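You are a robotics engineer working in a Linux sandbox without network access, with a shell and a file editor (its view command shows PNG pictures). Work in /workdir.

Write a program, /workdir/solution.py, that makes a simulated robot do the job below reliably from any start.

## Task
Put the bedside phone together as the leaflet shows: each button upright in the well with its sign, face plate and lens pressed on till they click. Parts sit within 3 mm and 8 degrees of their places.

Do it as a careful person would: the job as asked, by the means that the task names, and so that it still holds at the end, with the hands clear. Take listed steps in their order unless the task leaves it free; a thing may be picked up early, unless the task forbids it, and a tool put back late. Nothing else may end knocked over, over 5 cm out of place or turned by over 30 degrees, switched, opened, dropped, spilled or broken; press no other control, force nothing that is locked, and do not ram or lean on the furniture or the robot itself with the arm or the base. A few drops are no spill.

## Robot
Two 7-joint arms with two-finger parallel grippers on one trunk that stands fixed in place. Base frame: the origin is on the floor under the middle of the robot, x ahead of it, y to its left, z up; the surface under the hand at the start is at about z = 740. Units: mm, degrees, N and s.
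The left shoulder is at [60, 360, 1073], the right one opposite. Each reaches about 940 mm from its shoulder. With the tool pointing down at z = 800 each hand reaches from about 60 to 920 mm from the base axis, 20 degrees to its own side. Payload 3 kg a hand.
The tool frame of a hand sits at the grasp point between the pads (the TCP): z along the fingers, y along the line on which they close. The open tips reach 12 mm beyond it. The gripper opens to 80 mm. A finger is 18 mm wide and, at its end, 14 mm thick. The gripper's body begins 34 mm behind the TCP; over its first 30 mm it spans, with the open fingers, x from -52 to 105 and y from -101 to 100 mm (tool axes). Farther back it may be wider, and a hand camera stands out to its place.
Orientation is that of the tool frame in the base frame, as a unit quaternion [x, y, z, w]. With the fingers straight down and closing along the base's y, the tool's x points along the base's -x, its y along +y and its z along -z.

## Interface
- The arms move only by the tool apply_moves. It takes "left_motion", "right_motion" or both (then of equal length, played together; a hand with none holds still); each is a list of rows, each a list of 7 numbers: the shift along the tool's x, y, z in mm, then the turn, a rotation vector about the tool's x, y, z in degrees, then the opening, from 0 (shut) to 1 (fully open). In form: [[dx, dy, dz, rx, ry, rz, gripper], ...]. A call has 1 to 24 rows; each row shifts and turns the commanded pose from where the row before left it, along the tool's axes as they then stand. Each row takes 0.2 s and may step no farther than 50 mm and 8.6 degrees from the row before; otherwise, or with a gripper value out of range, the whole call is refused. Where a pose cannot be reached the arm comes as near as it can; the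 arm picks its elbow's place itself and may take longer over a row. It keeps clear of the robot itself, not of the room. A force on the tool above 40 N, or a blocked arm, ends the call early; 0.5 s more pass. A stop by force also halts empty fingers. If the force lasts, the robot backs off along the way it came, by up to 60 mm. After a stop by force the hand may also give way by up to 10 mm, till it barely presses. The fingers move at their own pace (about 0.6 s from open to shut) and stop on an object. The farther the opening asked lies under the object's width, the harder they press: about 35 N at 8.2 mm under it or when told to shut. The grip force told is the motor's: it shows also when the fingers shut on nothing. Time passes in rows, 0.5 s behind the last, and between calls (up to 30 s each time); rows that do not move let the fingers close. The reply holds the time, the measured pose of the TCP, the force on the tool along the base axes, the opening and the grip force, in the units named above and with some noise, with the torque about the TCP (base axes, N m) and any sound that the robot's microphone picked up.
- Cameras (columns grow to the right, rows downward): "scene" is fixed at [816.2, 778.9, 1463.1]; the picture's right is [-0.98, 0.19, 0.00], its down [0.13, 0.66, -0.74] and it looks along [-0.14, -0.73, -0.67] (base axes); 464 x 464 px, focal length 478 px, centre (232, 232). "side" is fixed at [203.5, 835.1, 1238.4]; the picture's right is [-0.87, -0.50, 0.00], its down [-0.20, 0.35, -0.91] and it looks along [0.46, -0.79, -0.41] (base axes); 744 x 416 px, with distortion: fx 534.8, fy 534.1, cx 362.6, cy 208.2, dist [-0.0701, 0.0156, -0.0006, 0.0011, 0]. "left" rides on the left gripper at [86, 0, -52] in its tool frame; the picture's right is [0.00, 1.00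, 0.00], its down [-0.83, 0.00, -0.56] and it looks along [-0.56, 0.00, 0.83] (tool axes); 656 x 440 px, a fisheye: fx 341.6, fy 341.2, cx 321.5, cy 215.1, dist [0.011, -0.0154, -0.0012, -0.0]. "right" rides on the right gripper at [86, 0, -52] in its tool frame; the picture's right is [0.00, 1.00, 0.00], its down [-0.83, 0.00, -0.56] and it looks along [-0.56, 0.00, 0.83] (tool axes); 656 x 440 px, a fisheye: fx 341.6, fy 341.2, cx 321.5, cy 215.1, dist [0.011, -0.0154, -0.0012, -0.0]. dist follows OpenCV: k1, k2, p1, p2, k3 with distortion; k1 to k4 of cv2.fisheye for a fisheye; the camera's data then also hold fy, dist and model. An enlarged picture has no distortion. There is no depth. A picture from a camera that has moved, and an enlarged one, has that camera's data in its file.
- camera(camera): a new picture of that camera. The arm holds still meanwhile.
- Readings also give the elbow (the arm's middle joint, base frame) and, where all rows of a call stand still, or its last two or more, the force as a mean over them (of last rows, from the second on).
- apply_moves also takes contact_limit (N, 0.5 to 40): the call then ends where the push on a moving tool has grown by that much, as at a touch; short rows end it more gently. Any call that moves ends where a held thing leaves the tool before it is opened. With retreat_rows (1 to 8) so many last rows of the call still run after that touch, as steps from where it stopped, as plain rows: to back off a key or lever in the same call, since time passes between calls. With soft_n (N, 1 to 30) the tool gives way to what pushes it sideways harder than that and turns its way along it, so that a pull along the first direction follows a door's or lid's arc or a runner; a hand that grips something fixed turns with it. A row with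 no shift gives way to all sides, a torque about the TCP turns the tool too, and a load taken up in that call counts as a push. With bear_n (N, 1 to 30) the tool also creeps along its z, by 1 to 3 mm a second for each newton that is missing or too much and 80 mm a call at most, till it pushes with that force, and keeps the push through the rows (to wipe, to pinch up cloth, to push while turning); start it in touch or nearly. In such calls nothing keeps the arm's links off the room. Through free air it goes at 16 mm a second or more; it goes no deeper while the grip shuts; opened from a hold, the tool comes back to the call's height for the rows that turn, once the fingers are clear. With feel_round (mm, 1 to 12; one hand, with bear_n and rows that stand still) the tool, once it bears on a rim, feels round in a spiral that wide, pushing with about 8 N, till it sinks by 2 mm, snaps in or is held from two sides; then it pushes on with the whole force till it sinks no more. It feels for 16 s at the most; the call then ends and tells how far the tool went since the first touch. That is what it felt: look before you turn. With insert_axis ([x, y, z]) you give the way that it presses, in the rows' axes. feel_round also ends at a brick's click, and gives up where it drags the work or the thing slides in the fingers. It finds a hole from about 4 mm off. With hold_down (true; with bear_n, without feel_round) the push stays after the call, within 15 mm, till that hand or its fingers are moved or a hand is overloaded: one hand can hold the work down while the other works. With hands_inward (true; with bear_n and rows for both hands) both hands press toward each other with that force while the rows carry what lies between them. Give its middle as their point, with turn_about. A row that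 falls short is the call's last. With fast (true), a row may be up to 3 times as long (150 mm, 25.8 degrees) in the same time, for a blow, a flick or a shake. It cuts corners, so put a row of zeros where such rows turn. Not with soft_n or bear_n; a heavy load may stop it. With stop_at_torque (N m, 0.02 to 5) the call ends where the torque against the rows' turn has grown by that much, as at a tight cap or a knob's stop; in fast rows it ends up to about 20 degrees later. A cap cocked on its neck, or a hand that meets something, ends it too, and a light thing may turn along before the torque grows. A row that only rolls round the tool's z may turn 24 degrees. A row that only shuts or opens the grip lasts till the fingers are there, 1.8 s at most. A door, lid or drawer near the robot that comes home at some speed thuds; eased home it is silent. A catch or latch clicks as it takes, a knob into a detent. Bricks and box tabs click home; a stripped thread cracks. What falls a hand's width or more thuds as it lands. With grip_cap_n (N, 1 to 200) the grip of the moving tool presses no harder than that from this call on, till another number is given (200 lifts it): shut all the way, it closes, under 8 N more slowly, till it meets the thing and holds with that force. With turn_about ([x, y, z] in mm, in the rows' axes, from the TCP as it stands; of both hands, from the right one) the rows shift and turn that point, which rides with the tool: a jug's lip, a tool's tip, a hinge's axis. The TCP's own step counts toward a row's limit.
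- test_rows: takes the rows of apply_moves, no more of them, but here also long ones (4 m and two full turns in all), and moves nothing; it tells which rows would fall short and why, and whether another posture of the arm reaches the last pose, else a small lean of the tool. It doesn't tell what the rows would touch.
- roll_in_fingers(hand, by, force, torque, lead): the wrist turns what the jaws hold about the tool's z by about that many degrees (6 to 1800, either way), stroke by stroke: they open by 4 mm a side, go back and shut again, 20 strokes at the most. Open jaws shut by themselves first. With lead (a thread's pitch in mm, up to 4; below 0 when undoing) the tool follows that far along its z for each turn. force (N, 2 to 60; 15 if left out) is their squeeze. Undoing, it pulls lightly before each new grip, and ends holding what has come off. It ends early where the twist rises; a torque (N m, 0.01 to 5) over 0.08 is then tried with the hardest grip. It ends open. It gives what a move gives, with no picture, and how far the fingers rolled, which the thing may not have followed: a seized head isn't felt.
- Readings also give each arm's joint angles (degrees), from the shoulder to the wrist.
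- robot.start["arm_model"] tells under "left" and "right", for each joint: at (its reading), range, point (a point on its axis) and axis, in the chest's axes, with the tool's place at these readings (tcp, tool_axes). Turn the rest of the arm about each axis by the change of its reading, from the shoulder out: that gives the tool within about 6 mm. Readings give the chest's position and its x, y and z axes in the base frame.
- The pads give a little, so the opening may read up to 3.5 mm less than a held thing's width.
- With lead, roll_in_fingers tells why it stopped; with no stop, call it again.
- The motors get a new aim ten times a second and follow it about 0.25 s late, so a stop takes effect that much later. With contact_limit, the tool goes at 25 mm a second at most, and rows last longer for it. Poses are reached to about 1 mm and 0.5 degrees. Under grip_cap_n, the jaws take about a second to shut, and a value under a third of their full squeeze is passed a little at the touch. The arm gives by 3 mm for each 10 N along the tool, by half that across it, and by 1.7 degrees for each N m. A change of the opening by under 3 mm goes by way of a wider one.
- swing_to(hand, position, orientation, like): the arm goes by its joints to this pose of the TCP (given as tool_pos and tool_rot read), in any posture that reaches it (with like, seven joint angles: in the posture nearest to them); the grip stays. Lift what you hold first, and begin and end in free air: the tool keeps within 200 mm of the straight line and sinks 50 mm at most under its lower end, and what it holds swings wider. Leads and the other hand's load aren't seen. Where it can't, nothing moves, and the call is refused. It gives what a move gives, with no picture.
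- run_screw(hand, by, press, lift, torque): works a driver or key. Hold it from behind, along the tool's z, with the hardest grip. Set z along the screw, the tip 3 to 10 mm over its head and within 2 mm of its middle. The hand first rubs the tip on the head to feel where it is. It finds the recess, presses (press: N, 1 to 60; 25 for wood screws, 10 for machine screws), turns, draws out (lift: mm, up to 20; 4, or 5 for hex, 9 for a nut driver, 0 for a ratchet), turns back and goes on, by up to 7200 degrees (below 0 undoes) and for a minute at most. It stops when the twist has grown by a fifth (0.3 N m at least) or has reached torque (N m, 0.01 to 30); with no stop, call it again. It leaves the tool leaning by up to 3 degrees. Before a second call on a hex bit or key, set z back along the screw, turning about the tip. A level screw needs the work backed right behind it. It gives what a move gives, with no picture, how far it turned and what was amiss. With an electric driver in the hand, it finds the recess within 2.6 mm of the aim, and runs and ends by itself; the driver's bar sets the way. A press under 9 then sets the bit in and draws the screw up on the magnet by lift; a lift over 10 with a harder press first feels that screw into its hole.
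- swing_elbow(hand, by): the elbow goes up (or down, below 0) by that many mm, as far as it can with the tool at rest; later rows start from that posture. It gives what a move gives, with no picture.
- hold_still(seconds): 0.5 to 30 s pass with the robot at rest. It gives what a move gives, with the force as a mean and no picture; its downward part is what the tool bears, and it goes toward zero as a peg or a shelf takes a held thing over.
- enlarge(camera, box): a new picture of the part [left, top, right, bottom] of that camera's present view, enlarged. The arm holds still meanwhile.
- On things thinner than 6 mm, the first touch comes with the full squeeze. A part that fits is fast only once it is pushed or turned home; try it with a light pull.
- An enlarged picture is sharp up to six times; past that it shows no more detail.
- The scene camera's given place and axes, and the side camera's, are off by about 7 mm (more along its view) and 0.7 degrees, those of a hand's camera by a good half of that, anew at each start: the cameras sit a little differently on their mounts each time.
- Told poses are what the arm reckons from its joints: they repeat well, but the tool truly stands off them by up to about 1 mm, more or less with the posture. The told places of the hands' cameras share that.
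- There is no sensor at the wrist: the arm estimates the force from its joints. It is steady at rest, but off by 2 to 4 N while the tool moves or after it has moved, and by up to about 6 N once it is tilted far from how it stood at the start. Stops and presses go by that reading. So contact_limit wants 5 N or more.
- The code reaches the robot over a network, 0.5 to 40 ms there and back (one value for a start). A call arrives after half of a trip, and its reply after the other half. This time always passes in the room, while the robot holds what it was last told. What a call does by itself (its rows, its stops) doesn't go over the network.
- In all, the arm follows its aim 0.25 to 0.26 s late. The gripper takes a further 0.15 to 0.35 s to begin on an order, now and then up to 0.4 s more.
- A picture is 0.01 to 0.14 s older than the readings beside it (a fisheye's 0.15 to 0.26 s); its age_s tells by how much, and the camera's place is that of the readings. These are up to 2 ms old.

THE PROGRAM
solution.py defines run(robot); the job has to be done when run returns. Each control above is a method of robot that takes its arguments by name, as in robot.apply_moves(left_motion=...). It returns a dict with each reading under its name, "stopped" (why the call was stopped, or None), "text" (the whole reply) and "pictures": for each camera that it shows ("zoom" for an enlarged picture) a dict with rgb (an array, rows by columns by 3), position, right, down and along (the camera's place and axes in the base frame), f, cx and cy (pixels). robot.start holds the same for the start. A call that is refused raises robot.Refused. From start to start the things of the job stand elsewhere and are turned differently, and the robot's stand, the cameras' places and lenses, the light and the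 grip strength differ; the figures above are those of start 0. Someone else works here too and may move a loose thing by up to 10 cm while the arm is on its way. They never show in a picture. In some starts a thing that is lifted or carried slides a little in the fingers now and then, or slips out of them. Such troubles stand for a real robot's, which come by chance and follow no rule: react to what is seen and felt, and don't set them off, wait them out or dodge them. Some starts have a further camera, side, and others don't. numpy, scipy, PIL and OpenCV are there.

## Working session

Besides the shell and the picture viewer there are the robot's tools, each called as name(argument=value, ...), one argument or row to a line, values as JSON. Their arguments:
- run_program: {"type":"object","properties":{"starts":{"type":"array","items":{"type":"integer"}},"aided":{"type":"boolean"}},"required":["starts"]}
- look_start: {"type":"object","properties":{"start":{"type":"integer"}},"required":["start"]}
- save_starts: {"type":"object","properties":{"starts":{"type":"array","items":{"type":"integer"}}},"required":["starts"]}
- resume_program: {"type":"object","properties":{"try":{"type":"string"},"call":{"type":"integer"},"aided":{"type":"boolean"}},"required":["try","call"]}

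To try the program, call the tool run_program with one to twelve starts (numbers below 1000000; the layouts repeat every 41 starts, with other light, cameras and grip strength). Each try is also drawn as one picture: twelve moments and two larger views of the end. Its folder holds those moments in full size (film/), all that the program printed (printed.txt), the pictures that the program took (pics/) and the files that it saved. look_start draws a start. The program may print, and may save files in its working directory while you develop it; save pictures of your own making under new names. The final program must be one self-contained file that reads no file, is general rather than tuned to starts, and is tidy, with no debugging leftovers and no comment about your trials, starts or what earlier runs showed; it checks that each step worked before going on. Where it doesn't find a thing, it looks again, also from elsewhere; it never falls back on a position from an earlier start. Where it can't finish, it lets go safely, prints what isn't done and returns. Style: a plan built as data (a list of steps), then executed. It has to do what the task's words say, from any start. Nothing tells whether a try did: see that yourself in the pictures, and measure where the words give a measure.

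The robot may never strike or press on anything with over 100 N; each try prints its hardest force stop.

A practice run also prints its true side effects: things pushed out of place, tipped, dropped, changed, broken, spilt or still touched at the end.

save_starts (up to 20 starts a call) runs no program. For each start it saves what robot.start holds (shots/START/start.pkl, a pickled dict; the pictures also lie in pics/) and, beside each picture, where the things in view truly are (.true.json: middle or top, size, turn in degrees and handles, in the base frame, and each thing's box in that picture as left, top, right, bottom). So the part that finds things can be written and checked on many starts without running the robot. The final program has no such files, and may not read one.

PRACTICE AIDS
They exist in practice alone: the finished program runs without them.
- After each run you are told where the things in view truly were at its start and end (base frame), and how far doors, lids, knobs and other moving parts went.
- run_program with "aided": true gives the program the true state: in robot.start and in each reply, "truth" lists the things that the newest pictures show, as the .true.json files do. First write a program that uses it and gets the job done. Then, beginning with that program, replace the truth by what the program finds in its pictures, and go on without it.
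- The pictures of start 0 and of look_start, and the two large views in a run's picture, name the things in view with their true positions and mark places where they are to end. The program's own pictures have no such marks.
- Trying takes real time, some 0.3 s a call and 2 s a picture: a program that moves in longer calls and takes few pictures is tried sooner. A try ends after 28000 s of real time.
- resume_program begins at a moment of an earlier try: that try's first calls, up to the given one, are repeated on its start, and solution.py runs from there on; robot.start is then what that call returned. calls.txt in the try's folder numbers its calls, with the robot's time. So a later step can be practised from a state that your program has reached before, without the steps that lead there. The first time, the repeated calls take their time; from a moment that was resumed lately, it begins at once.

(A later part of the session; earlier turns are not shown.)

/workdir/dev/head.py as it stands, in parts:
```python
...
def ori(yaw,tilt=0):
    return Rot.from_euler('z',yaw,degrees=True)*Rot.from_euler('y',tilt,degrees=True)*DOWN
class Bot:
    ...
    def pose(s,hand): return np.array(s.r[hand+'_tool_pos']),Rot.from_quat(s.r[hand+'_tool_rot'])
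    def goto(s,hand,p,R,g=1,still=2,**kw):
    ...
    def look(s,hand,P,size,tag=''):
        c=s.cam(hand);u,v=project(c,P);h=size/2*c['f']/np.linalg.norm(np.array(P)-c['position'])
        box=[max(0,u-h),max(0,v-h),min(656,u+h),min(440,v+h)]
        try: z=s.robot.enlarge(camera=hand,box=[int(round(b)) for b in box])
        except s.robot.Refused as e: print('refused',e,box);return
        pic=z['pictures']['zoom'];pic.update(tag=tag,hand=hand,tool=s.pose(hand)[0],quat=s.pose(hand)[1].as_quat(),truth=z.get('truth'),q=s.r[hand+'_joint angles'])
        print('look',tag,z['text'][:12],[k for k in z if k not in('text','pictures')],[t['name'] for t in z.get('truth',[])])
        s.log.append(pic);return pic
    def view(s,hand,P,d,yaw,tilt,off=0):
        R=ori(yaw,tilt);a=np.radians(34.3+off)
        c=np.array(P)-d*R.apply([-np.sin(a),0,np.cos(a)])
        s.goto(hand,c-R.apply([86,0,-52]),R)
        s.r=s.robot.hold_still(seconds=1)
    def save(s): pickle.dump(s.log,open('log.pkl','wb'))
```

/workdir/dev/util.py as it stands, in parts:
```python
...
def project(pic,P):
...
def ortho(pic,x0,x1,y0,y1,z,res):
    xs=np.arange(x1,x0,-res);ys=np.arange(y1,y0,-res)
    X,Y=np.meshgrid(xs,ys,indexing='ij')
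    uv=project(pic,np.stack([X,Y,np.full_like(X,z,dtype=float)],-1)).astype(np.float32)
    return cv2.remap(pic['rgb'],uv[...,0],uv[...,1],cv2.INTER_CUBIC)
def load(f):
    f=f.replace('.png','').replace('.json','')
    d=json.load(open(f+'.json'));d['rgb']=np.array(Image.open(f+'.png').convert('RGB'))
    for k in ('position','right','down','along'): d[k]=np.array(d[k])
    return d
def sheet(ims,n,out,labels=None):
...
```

View /workdir/pics/a.png

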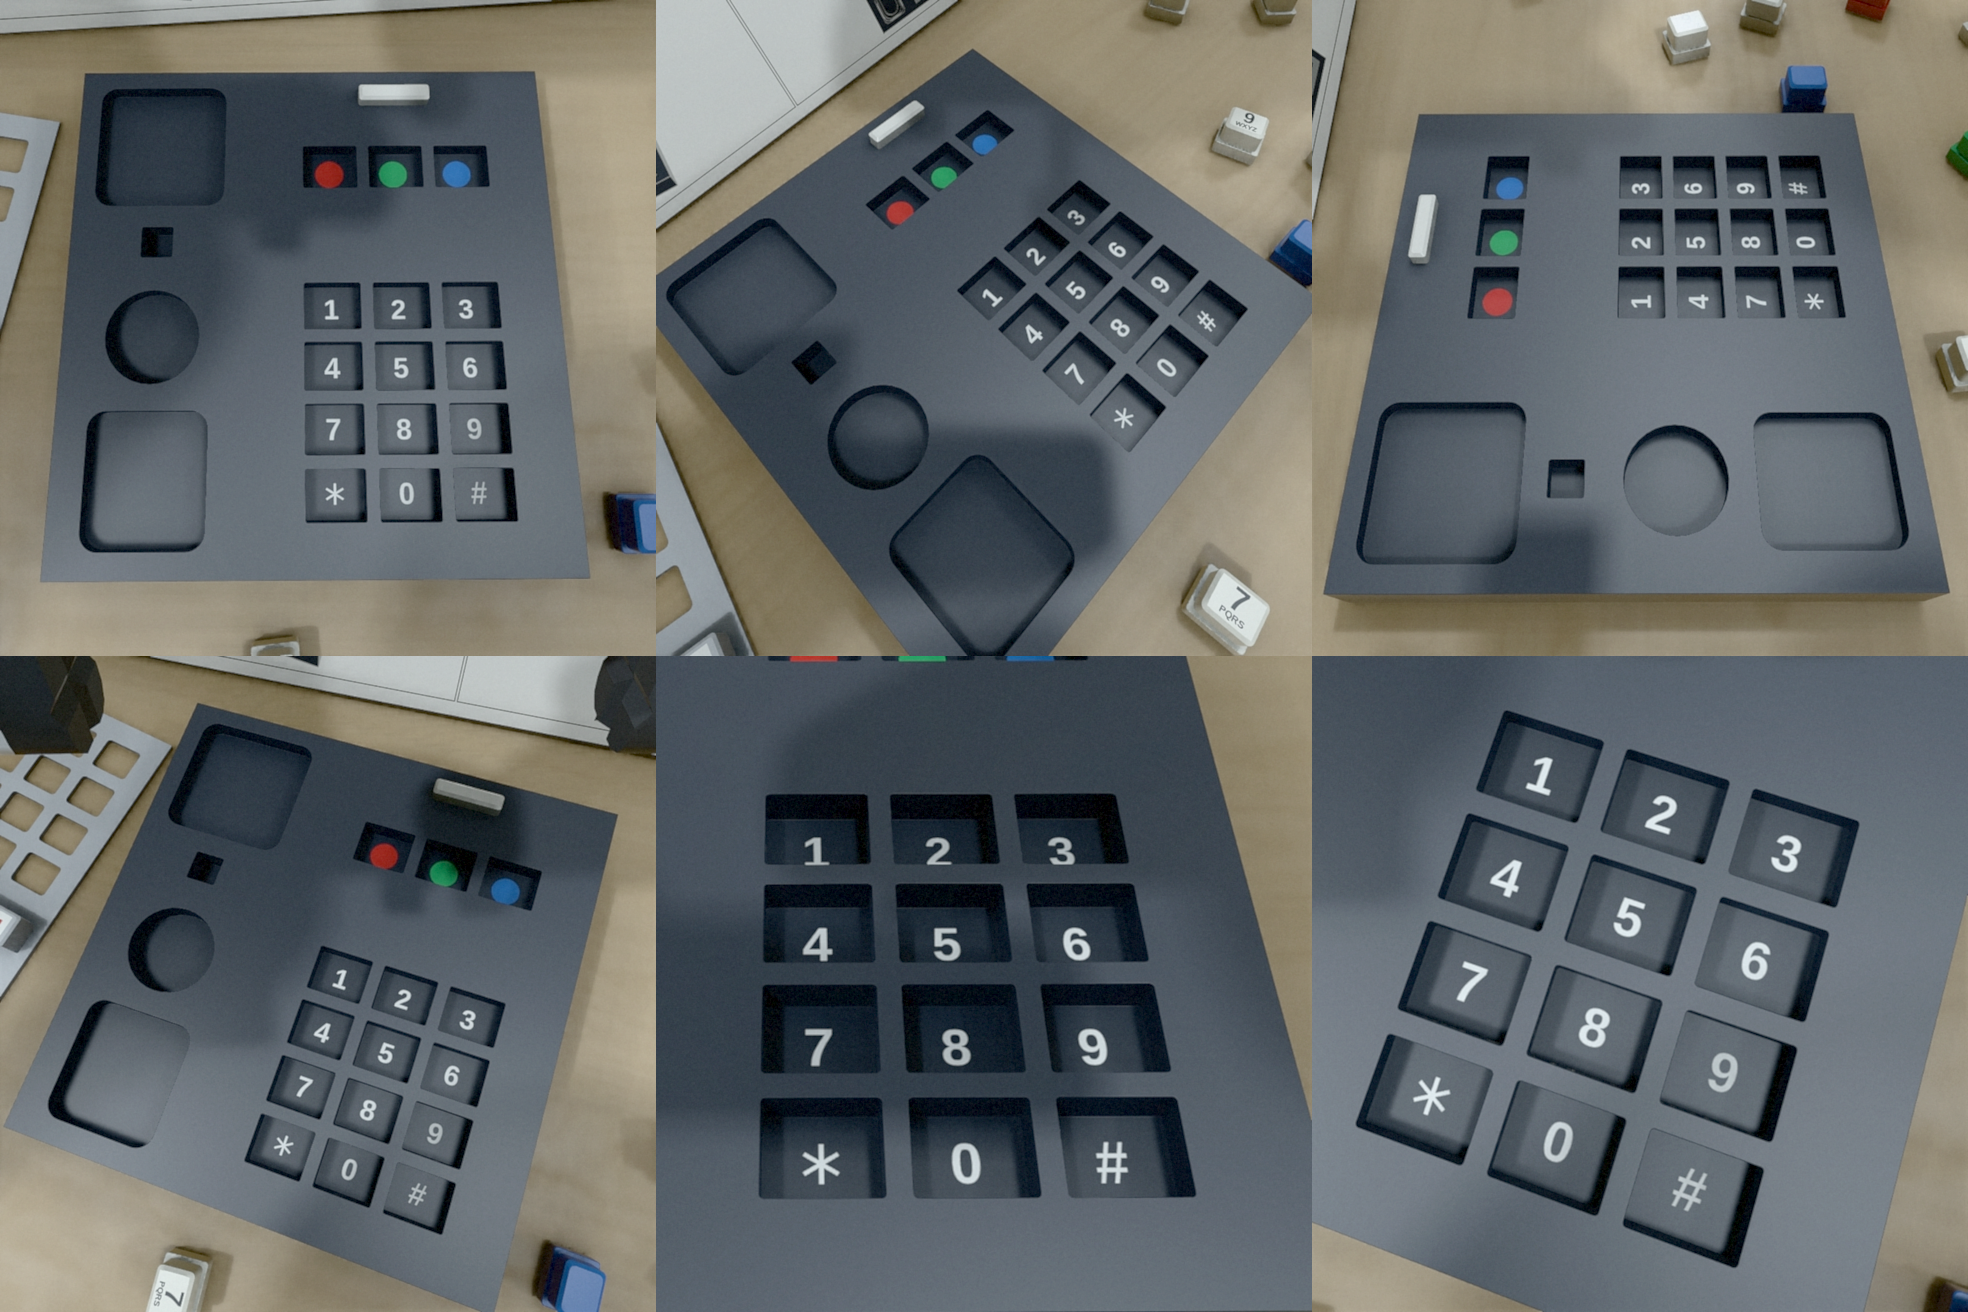

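View /workdir/pics/b.png

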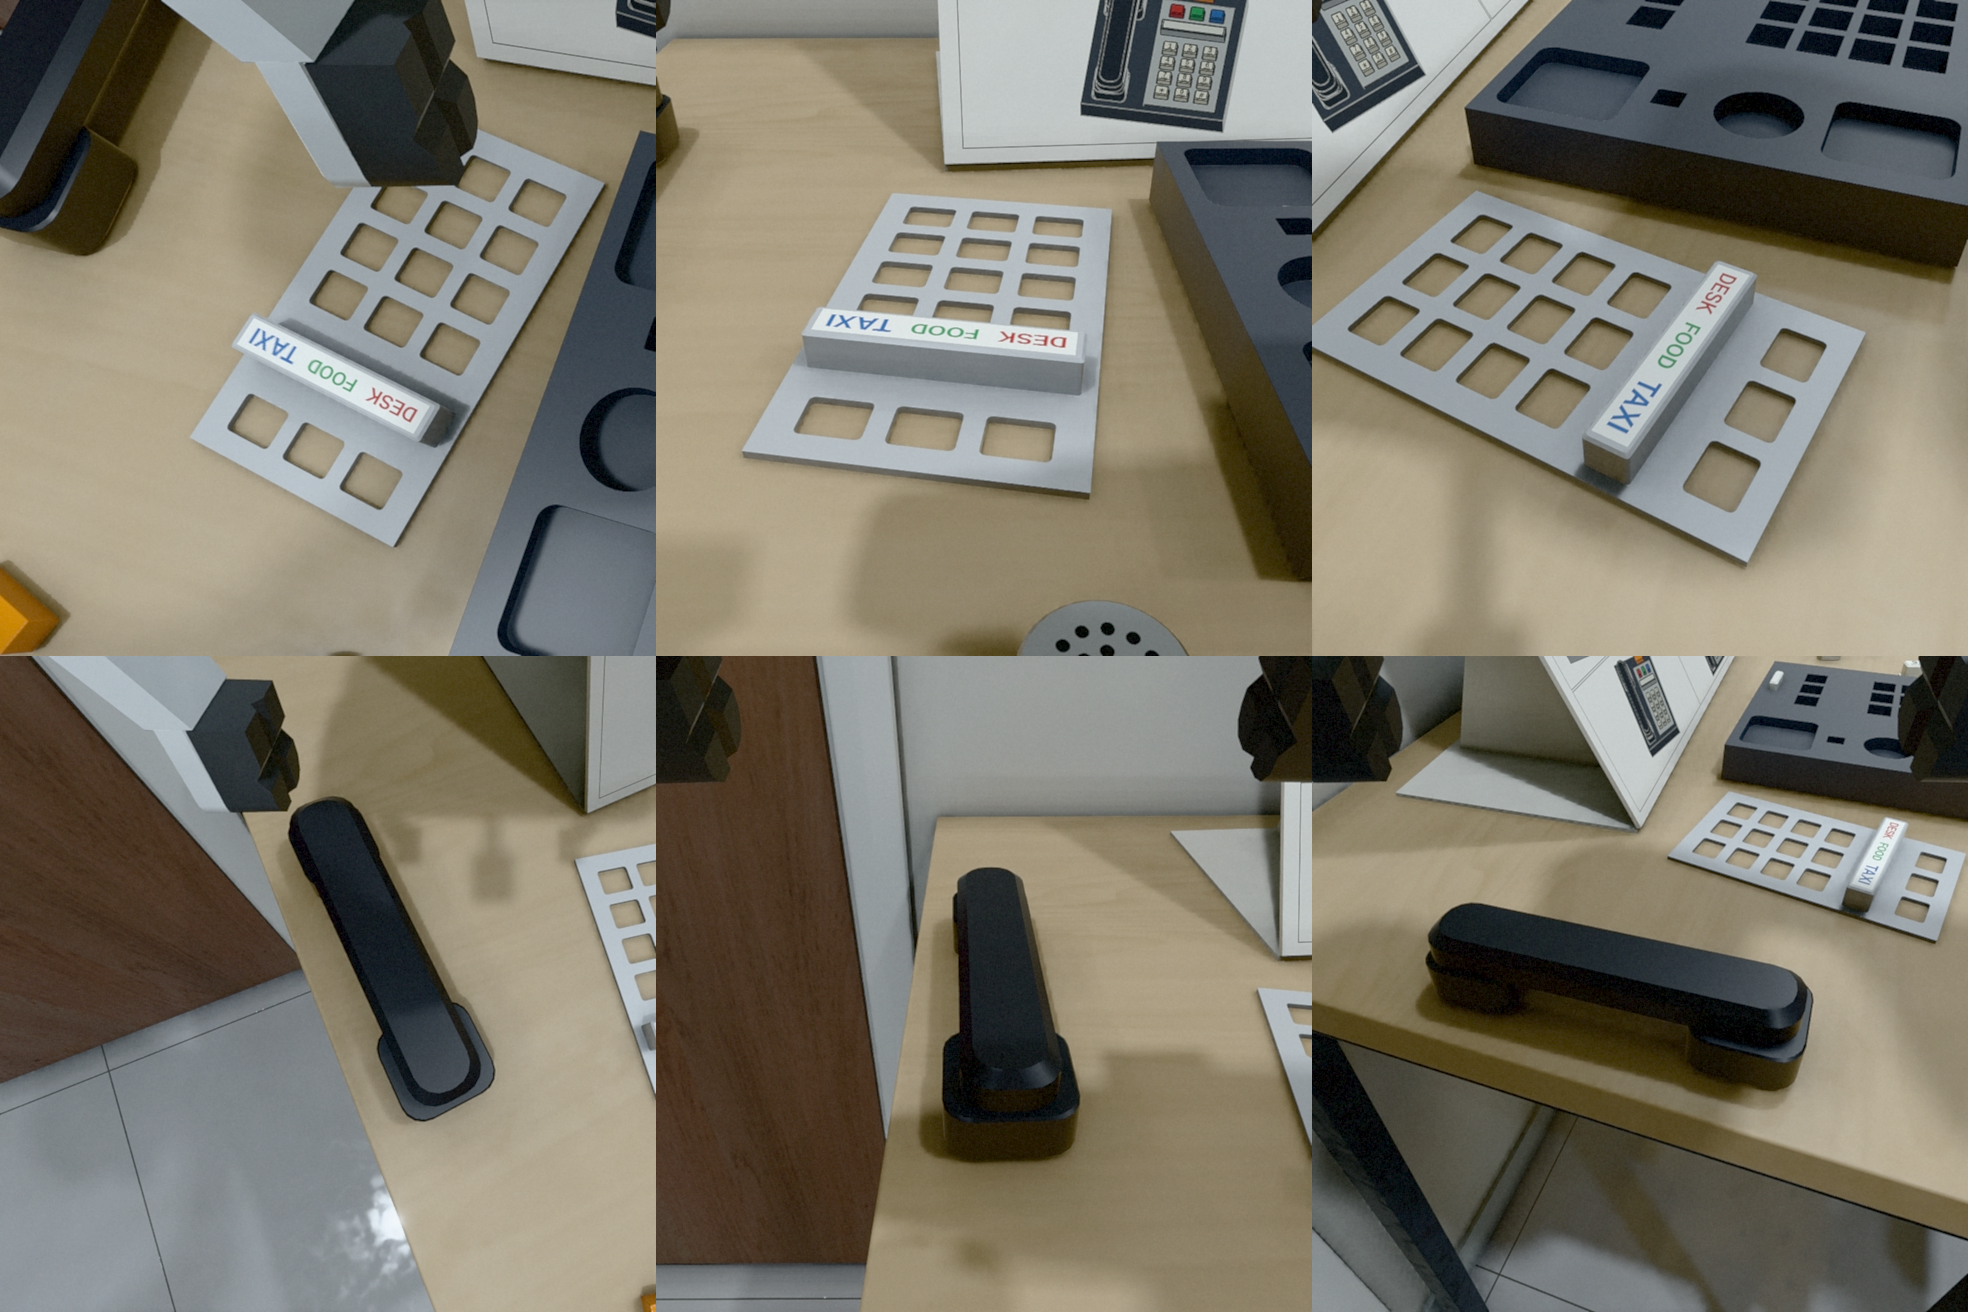

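View /workdir/pics/c.png

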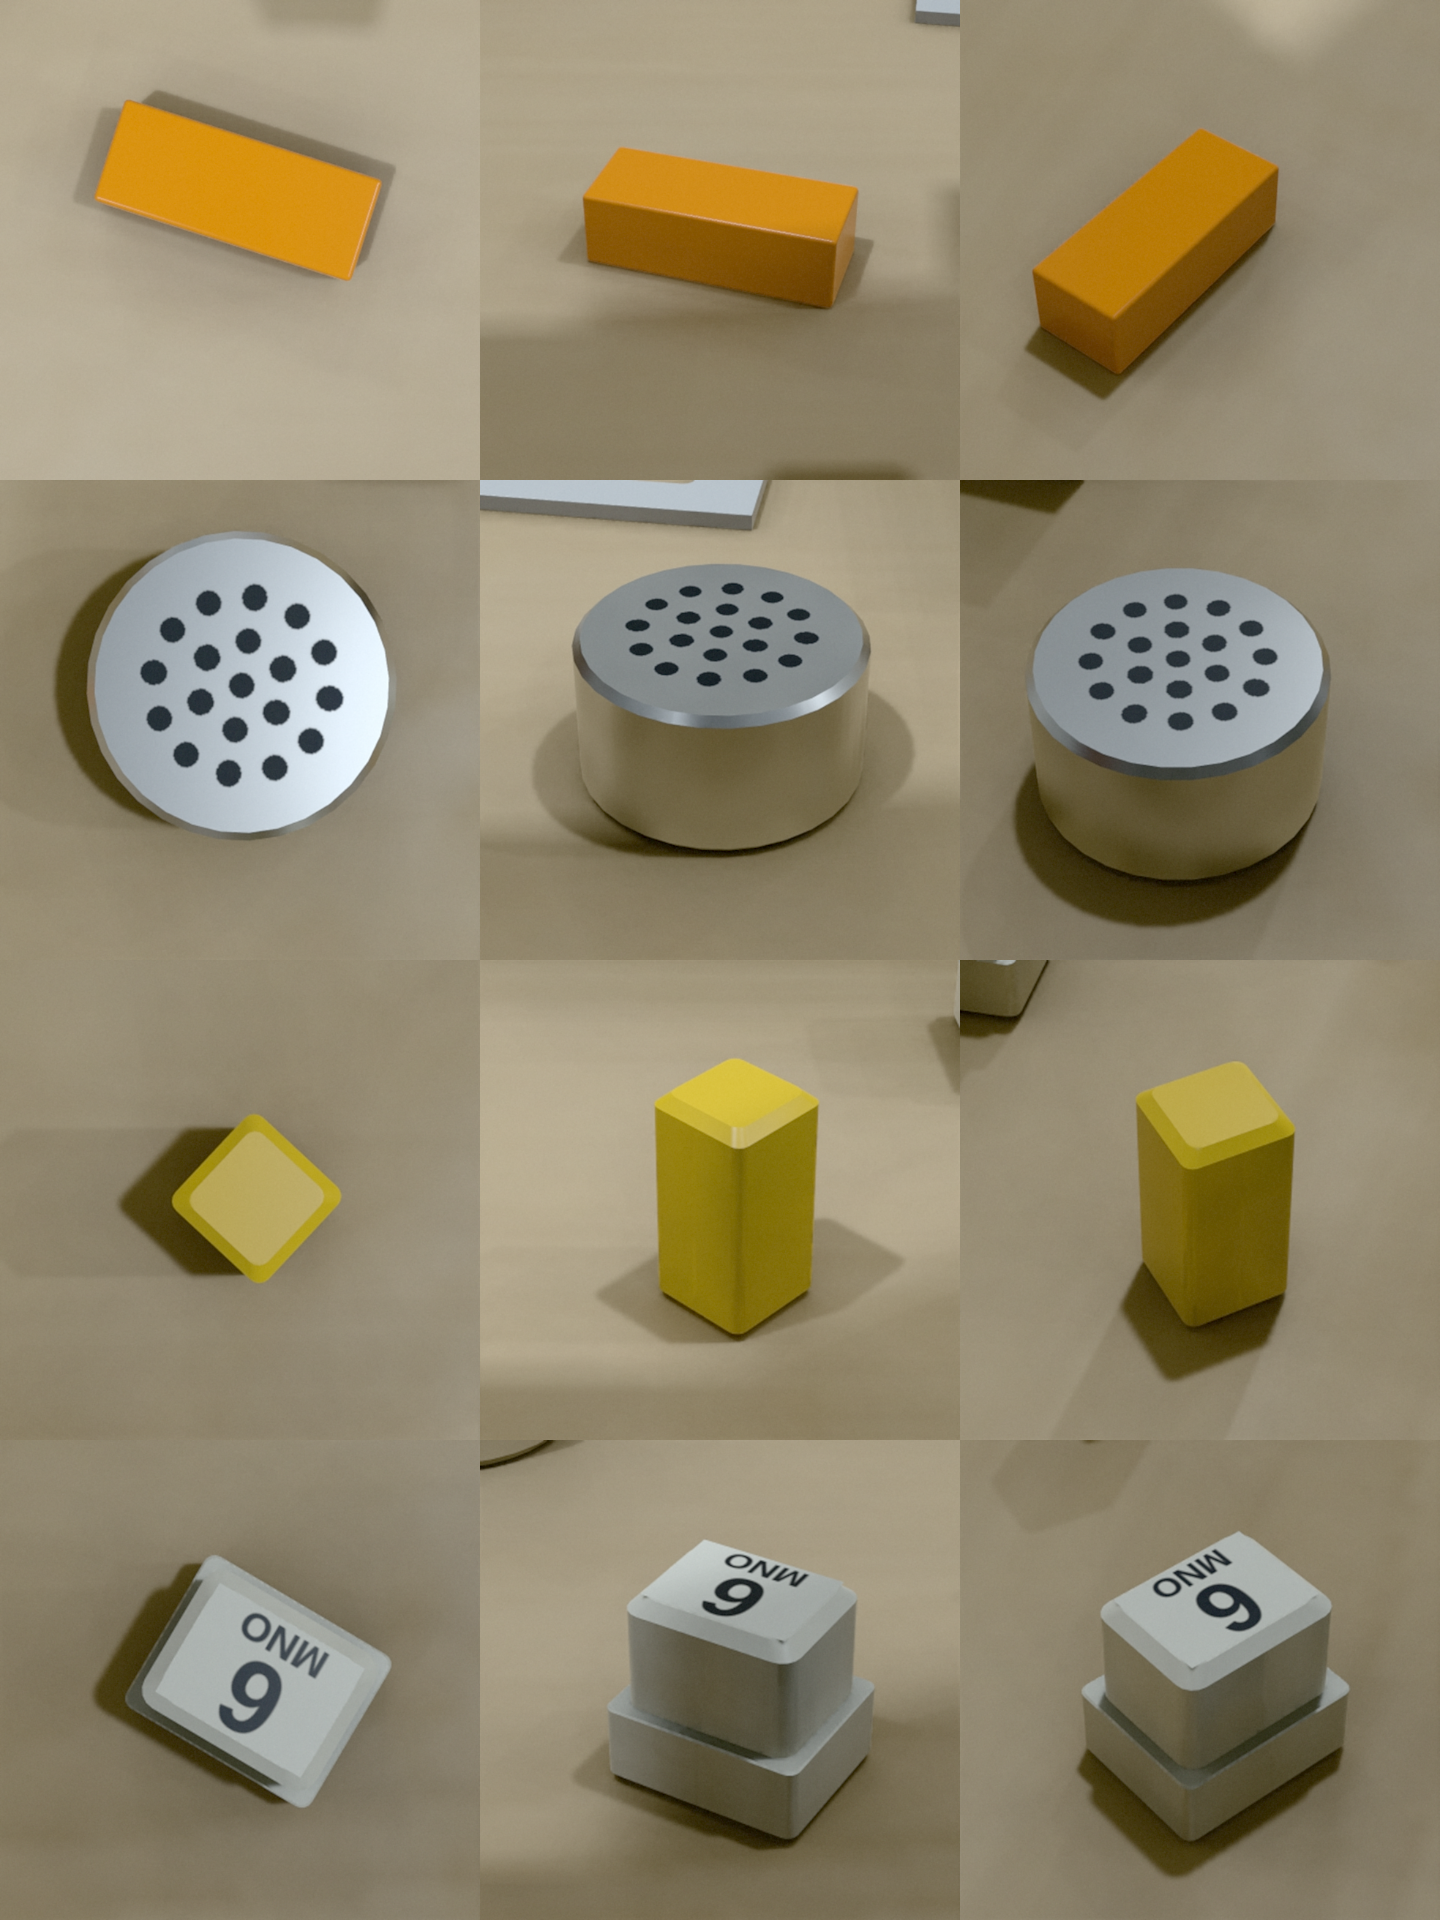

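```bash
cd /workdir; cat > dev/ba0.py <<'E'
import sys;sys.path.insert(0,'dev')
from util import *
from scipy.spatial.transform import Rotation as Rot
from scipy.optimize import least_squares
from scipy import ndimage as ndi
L=pickle.load(open('runs/004_start0/log.pkl','rb'))
for p in L[:6]:
    R=Rot.from_quat(p['quat']);print(R.inv().apply(p['position']-p['tool']).round(2),R.inv().apply(p['along']).round(4),R.inv().apply(p['right']).round(4),p['f'],p['cx'],p['cy'])
obs=[]
for i in range(12):
    p=L[i];res=.15
    o=ortho(p,600,850,-50,180,760,res).astype(np.float32)
    g=o.max(2);bg=cv2.morphologyEx(g,cv2.MORPH_OPEN,np.ones((91,91)))
    lab,n=ndi.label((g-bg)>50)
    pts=[]
    for k,s in enumerate(ndi.find_objects(lab)):
        m=lab[s]==k+1;a=m.sum()*res*res
        if 12<a<110 and max(m.shape)*res<14:
            r,c=ndi.center_of_mass(m);pts.append((850-(r+s[0].start)*res,180-(c+s[1].start)*res,a))
    print(i,np.round(pts,1).tolist() if i in(0,6) else len(pts))
    obs.append(np.array(pts))
ref=obs[0][(obs[0][:,1]>-15)&(obs[0][:,1]<80)&(obs[0][:,0]>630)&(obs[0][:,0]<810)]
O=[]
for i,o in enumerate(obs):
    if i in(2,3): continue
    for k,r in enumerate(ref):
        d=np.hypot(*(o[:,:2]-r[:2]).T);j=d.argmin()
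        if d[j]<12 and abs(o[j,2]/r[2]-1)<.2 and k>=3: O.append((i,k-3,project(L[i],[o[j,0],o[j,1],760])))
def cor(p,c):
    R=np.array([p['right'],p['down'],p['along']]).T
    q=dict(p);q['position']=p['position']+R@c[:3];R=R@Rot.from_rotvec(c[3:6],degrees=True).as_matrix()
    q['right'],q['down'],q['along']=R.T
    return q
def res(x):
    P=x[6:].reshape(-1,3);C=[cor(p,x) for p in L[:12]]
    return np.concatenate([(project(C[i],P[k])-uv)*300/C[i]['f'] for i,k,uv in O])
x0=np.r_[np.zeros(6),np.c_[ref[3:,:2],np.full(len(ref)-3,760)].ravel()]
s=least_squares(res,x0);print(s.x[:6],s.fun.std());print(s.x[6:].reshape(-1,3).round(2))
r=s.fun.reshape(-1,2);I=np.array([o[0] for o in O])
for i in set(I): print(i,r[I==i].mean(0).round(2),r[I==i].std(0).round(2))
print(np.sqrt(np.diag(np.linalg.inv(s.jac.T@s.jac)))[:9])
E
python3 dev/ba0.py
```

```text
[ 86.01  -0.55 -51.36] [-5.628e-01  3.000e-04  8.266e-01] [6.e-04 1.e+00 2.e-04] 732.0 355.7 426.9
[ 86.01  -0.55 -51.36] [-5.628e-01  3.000e-04  8.266e-01] [6.e-04 1.e+00 2.e-04] 1387.9 553.8 652.2
[ 86.2   -0.73 -51.3 ] [-5.627e-01 -6.000e-04  8.267e-01] [-1.e-03  1.e+00  1.e-04] 606.3 327.8 328.1
[ 86.2   -0.73 -51.3 ] [-5.627e-01 -6.000e-04  8.267e-01] [-1.e-03  1.e+00  1.e-04] 1126.0 511.9 468.2
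[ 85.75  -0.27 -51.46] [-0.5618  0.0028  0.8272] [ 0.001   1.     -0.0028] 680.1 326.5 481.9
[ 85.75  -0.27 -51.46] [-0.5618  0.0028  0.8272] [ 0.001   1.     -0.0028] 1397.1 571.6 587.8
0 [[721.2, 60.2, 27.5], [721.4, 31.6, 32.7], [721.7, 2.7, 31.9], [719.3, 178.8, 17.1], [710.9, -9.0, 25.0], [710.7, 49.2, 16.2], [710.8, 20.2, 22.5], [696.9, 59.8, 32.1], [697.2, 31.6, 33.7], [697.2, 2.9, 33.4], [685.6, -9.1, 26.1], [685.5, 20.1, 23.8], [685.3, 49.4, 18.9], [673.4, 59.9, 23.1], [672.6, 31.4, 34.1], [672.9, 2.7, 28.7], [660.3, -9.4, 24.8], [660.1, 19.7, 21.7], [660.0, 48.8, 15.3], [648.2, 2.7, 22.4], [648.1, 31.3, 29.5], [647.9, 59.8, 25.9]]
1 20
2 20
3 18
4 24
5 27
6 [[722.2, 7.4, 33.6], [721.6, 64.5, 26.2], [721.9, 36.1, 31.4], [709.5, 22.5, 40.7], [709.6, -6.1, 47.0], [709.4, 51.4, 35.3], [697.8, 36.1, 34.2], [697.8, 7.6, 35.6], [697.5, 64.1, 29.9], [684.4, -6.2, 46.6], [684.1, 51.2, 36.0], [684.3, 22.5, 40.3], [673.5, 7.4, 36.9], [673.3, 35.9, 36.9], [674.1, 64.2, 22.3], [663.2, 15.6, 13.2], [662.9, 44.9, 12.1], [659.2, -6.3, 45.3], [659.0, 22.2, 39.8], [658.9, 51.0, 34.7], [649.1, 7.4, 33.7], [648.9, 35.8, 34.0], [648.7, 64.1, 27.5], [638.0, 44.9, 15.0], [638.2, 15.5, 13.9]]
7 23
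8 17
9 25
10 23
11 21
[ 1.60419128 -0.46825556  6.59726372 -0.28309564 -0.09780644  0.27256652] 0.10181726427720708
[[ 7.120700e+02 -5.010000e+00  7.637500e+02]
 [ 7.428000e+02  3.474000e+01  5.576300e+02]
 [ 7.129400e+02  2.153000e+01  7.537400e+02]
 [ 6.992300e+02  6.141000e+01  7.593400e+02]
 [ 6.994200e+02  3.370000e+01  7.592200e+02]
 [ 6.992600e+02  5.520000e+00  7.591600e+02]
 [ 6.875300e+02 -5.060000e+00  7.632900e+02]
 [ 6.586660e+03 -1.568524e+04 -8.855917e+04]
 [ 6.889700e+02  5.025000e+01  7.499500e+02]
 [ 6.761900e+02  6.167000e+01  7.592800e+02]
 [ 6.752200e+02  3.360000e+01  7.591900e+02]
 [ 6.753400e+02  5.380000e+00  7.590600e+02]
 [ 6.629100e+02 -5.180000e+00  7.634600e+02]
 [ 6.631300e+02  2.177000e+01  7.561800e+02]
 [ 6.608500e+02  3.966000e+01  6.225000e+02]
 [ 6.511400e+02  5.490000e+00  7.589000e+02]
 [ 6.511500e+02  3.364000e+01  7.590000e+02]
 [ 6.511000e+02  6.167000e+01  7.591800e+02]]
0 [-0.03  0.03] [0.1 0.2]
1 [-0.01  0.04] [0.11 0.06]
4 [-0.02  0.04] [0.02 0.02]
5 [-0.05  0.  ] [0.02 0.03]
6 [ 0.07 -0.02] [0.03 0.01]
7 [-0.   -0.09] [0.03 0.01]
8 [0.04 0.05] [0.03 0.02]
9 [ 0.03 -0.02] [0.16 0.07]
10 [0.05 0.01] [0.03 0.05]
11 [-0.04 -0.06] [0.04 0.15]
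[2.25524806 1.50396893 5.14820537 0.33676419 0.47425652 0.47129291
 1.46336415 2.34711862 7.8311281 ]/workdir/dev/ba0.py:41: RuntimeWarning: invalid value encountered in sqrt
  print(np.sqrt(np.diag(np.linalg.inv(s.jac.T@s.jac)))[:9])
```

```bash
cd /workdir; sed -i 's/lab,n=ndi.label((g-bg)>50)/lab,n=ndi.label(cv2.GaussianBlur(g,(0,0),1)-cv2.medianBlur(g.astype(np.uint8),101)>45)/; s/if d\[j\]<12 and abs(o\[j,2\]\/r\[2\]-1)<.2 and k>=3: O.append((i,k-3,/if d[j]<9 and abs(o[j,2]\/r[2]-1)<.3: O.append((i,k,/; s/ref\[3:,:2\],np.full(len(ref)-3/ref[:,:2],np.full(len(ref)/; s/(obs\[0\]\[:,0\]<810)/(obs[0][:,0]<750)/' dev/ba0.py; sed -i '1a import numpy;numpy.set_printoptions(suppress=True)' dev/ba0.py; python3 dev/ba0.py | tail -26
cat dev/head.py - > solution.py <<'E'
def run(robot):
    b=Bot(robot)
    b.goto('right',[560,-120,930],ori(0),g=.3)
    def vw(P,d,yaw,el):
        b.view('left',P,d,yaw,-(55.7-el),-15)
    vw([560,-120,930],260,-90,0)
    b.look('left',[560,-120,935],70,'fy')
    b.look('left',[560,-120,980],300,'fy')
    b.goto('right',[560,-120,930],ori(-90),g=.3)
    b.look('left',[560,-120,935],70,'fx')
    b.look('left',[560,-120,980],300,'fx')
    b.goto('right',[560,-120,930],ori(-45),g=1,still=6)
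    b.look('left',[535,-148,935],60,'pad')
    b.goto('right',[560,-120,930],ori(90),g=0)
    b.look('left',[560,-120,935],70,'fx')
    p,R=b.pose('right')
    b.look('right',p,60,'own')
    b.goto('right',[560,-120,930],ori(90),g=.24,still=6)
    b.look('right',p,60,'own')
    robot.enlarge(camera='side',box=[330,0,560,200])
    b.save()
E
sed -i "s/^        print('look'.*$//" solution.py dev/head.py
```

```text
11 15
[ 1.49943831 -0.38287772  6.93899776 -0.25256827 -0.0691102   0.22375394] 0.05874912370111845
[[723.44   5.25 759.31]
 [723.04  61.72 759.39]
 [723.25  33.66 759.3 ]
 [699.25  61.4  759.33]
 [699.45  33.72 759.28]
 [699.33   5.58 759.21]
 [676.24  61.64 759.3 ]
 [675.28  33.6  759.22]
 [675.42   5.41 759.17]
 [651.22  33.61 759.06]
 [651.24   5.56 759.17]
 [651.14  61.61 759.16]]
0 [-0.02  0.05] [0.03 0.03]
1 [-0.08  0.06] [0.04 0.04]
4 [-0.04  0.01] [0.03 0.03]
5 [-0.07 -0.01] [0.02 0.02]
6 [ 0.11 -0.02] [0.03 0.02]
7 [ 0.   -0.07] [0.03 0.01]
8 [0.08 0.05] [0.03 0.02]
9 [0.01 0.01] [0.02 0.02]
10 [0.05 0.01] [0.02 0.02]
11 [-0.03 -0.08] [0.02 0.03]
[1.98923965 1.47115999 4.36853872 0.32008736 0.42170931 0.42721914
 0.71180339 1.22874065 1.93283376]
```

run_program(
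  starts=[0],
)

```text
start 0: the program ran to its end; ended at 20 s after 16 calls; force stops 0; side effects: none; picture: runs/005_start0/film.png
truly, at the start (base frame, mm): one button middle [533.0, -102.0, 751.0], turned -67.0 degrees; two button middle [688.0, -279.0, 751.0], turned 92.0 degrees; three button middle [542.0, -260.0, 751.0], turned 153.0 degrees; four button middle [654.0, -120.0, 751.0], turned -21.0 degrees; five button middle [592.0, -255.0, 751.0], turned -161.0 degrees; six button middle [504.0, 183.0, 751.0], turned 59.0 degrees; seven button middle [586.0, 85.0, 751.0], turned -174.0 degrees; eight button middle [740.0, -202.0, 751.0], turned 138.0 degrees; nine button middle [698.0, -98.0, 751.0], turned -163.0 degrees; star button middle [786.0, -157.0, 751.0], turned -157.0 degrees; zero button middle [538.0, 34.0, 751.0], turned -31.0 degrees; hash button middle [762.0, -312.0, 751.0], turned 141.0 degrees; red service button middle [592.0, -131.0, 751.0], turned -26.0 degrees; green service button middle [557.0, -23.0, 751.0], turned -146.0 degrees; blue service button middle [639.0, -60.0, 751.0], turned 0.0 degrees; hook plunger middle [537.0, 124.0, 752.0], turned 47.0 degrees
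truly, at the end (base frame, mm): one button middle [533.0, -102.0, 751.0], turned -67.0 degrees; two button middle [688.0, -279.0, 751.0], turned 92.0 degrees; three button middle [542.0, -260.0, 751.0], turned 153.0 degrees; four button middle [654.0, -120.0, 751.0], turned -21.0 degrees; five button middle [592.0, -255.0, 751.0], turned -161.0 degrees; six button middle [504.0, 183.0, 751.0], turned 59.0 degrees; seven button middle [586.0, 85.0, 751.0], turned -174.0 degrees; eight button middle [740.0, -202.0, 751.0], turned 138.0 degrees; nine button middle [698.0, -98.0, 751.0], turned -163.0 degrees; star button middle [786.0, -157.0, 751.0], turned -157.0 degrees; zero button middle [538.0, 34.0, 751.0], turned -31.0 degrees; hash button middle [762.0, -312.0, 751.0], turned 141.0 degrees; red service button middle [592.0, -131.0, 751.0], turned -26.0 degrees; green service button middle [557.0, -23.0, 751.0], turned -146.0 degrees; blue service button middle [639.0, -60.0, 751.0], turned 0.0 degrees; hook plunger middle [537.0, 124.0, 752.0], turned 47.0 degrees
goto right [ 560. -120.  930.] err [ 0.1  0.1 -0.4] [0.11 0.   0.  ] None [12.8, 12.4, 13.0, 125.5, -4.0, 42.4, 28.4] [-0.4, -0.4, -1.5] 24.5 2.2
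goto left [ 560.    39.7 1039. ] err [0.3 0.1 0.7] [-0.33 -0.29  0.15] None [32.0, 5.6, -10.1, 125.4, 75.0, 53.6, -119.2] [-1.3, 0.2, 1.6] 80.0 5.7
goto right [ 560. -120.  930.] err [ 0.2 -0.3  0. ] [-0.16 -0.   -0.08] None [22.2, 12.1, 3.4, 125.5, -1.3, 42.5, 116.6] [2.4, -1.3, -0.8] 24.5 10.7
goto right [ 560. -120.  930.] err [0.3 0.6 0.1] [-0.04 -0.11  0.23] None [17.8, 12.2, 8.0, 125.5, -2.6, 42.4, 72.3] [1.4, -0.5, 0.1] 79.7 13.7
goto right [ 560. -120.  930.] err [-0.2  0.2  0.2] [ 0.    0.16 -0.08] None [3.8, 13.0, 22.1, 125.4, -7.1, 42.9, -59.3] [-0.4, -0.3, -1.3] 0.0 18.1
goto right [ 560. -120.  930.] err [-0.2  0.2  0.2] [ 0.    0.16 -0.08] None [3.8, 13.0, 22.1, 125.4, -7.1, 42.9, -59.3] [-0.1, -0.2, -1.3] 18.9 20.1
```

```bash
cd /workdir; cat >> dev/util.py <<'E'
from scipy.spatial.transform import Rotation as Rot
np.set_printoptions(suppress=True,linewidth=160)
def cor(p,c):
    R=np.array([p['right'],p['down'],p['along']]).T
    q=dict(p);q['position']=p['position']+R@c[:3];R=R@Rot.from_rotvec(c[3:6],degrees=True).as_matrix()
    q['right'],q['down'],q['along']=R.T
    return q
def plane(p,o,ax,ay,half,n=640,grid=5,gam=.5):
    t=(np.arange(n)-n/2)*2*half/n
    P=np.asarray(o)+t[None,:,None]*np.asarray(ax)+t[:,None,None]*np.asarray(ay)
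    uv=project(p,P).astype(np.float32)
    im=(255*(cv2.remap(p['rgb'],uv[...,0],uv[...,1],cv2.INTER_CUBIC)/255.)**gam).astype(np.uint8)
    ov=im.copy()
    for k in range(-int(half//grid),int(half//grid)+1):
        c=int(round(n/2+k*grid*n/2/half));col=(255,0,0) if k==0 else (0,255,255)
        cv2.line(ov,(c,0),(c,n),col,1);cv2.line(ov,(0,c),(n,c),col,1)
    return cv2.addWeighted(im,.7,ov,.3,0)
C0=np.array([1.499,-0.383,6.939,-0.2526,-0.069,0.2238])
E
python3 -c "
import sys;sys.path.insert(0,'dev')
from util import *
L=pickle.load(open('runs/005_start0/log.pkl','rb'))
o=[560.1,-120,929.8];ax=[-1,0,0];ay=[0,0,-1]
g=lambda p:255*(p['rgb'][::-1,::-1]/255.)**0.45
sheet([plane(cor(L[0],C0),[560.1,-111,929.6],ax,ay,35),plane(cor(L[2],C0),[560.2,-100,930],ax,ay,35),g(L[4]),plane(cor(L[1],C0),[560,-120,1030],ax,ay,160,grid=20),plane(cor(L[3],C0),[560,-120,1030],ax,ay,160,grid=20),g(L[7])],3,'pics/a.png')
"
```

```text
(no output)
```

View /workdir/pics/a.png

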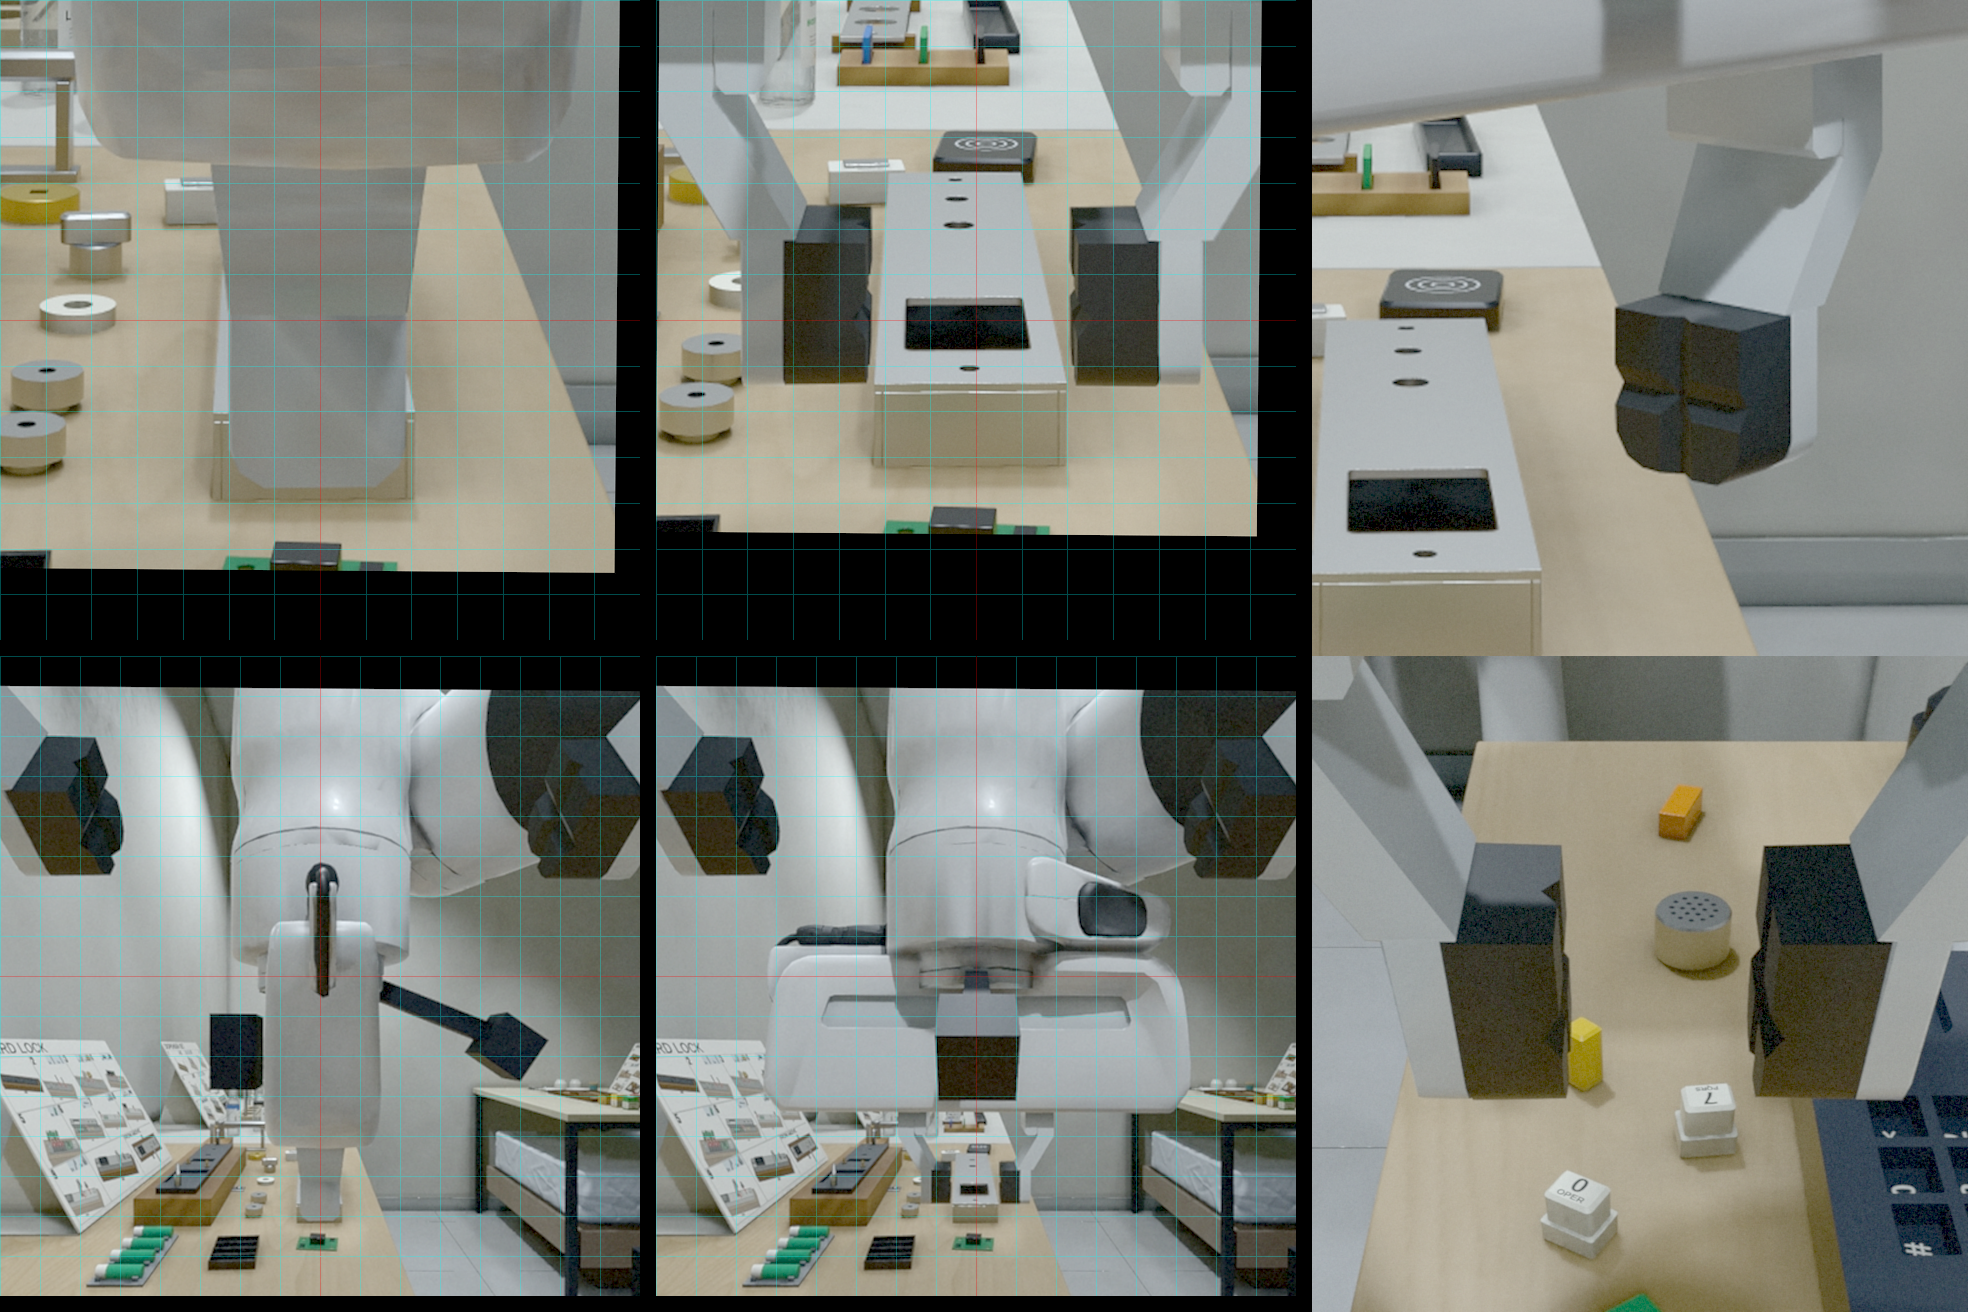

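```bash
cd /workdir; python3 -c "
import sys;sys.path.insert(0,'dev')
from util import *
L=[cor(p,C0) for p in pickle.load(open('runs/004_start0/log.pkl','rb'))]
def ray(p,u,v):
    u,v=655-u,655-v
    d=p['along']+p['right']*(u-p['cx'])/p['f']+p['down']*(v-p['cy'])/p['f'];return d/np.linalg.norm(d)
def tri(*o):
    A=0;b=0
    for i,u,v in o:
        d=ray(L[i],u,v);M=np.eye(3)-np.outer(d,d);A=A+M;b=b+M@L[i]['position']
    return np.linalg.solve(A,b).round(1)
print(tri((0,85,73),(6,1324-1312,594),(10,198,704-656)))
print(tri((0,535,72),(4,972-656,49),(6,1419-1312,114),(10,617,814-656)))
print(tri((0,41,582),(6,1950-1312,593),(10,5,1127-656)))
print(tri((0,590,578),(6,1854-1312,114)))
print('plate')
print(tri((12,191,436),(13,742-656,453),(14,1747-1312,563)),tri((12,394,546),(13,1090-656,492),(14,1865-1312,332)),tri((12,605,183),(13,1112-656,209),(14,1477-1312,191)))
print(tri((12,233,346),(13,803-656,333),(14,1630-1312,458)))
ax=[0,-1,0];ay=[-1,0,0]
sheet([plane(L[0],[720,80,768],ax,ay,120,960,10,.6),plane(L[6],[720,80,768],ax,ay,120,960,10,.6)],2,'pics/a.png')
"
```

```text
[828.6 169.8 768.3]
[828.5 -30.6 768.6]
[621.7 169.8 767.6]
[621.7 -31.1 767.2]
plate
[666.7 316.2 741.7] [649.7 217.2 742. ] [817.  188.  742.3]
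[705.2 303.4 755.7]
```

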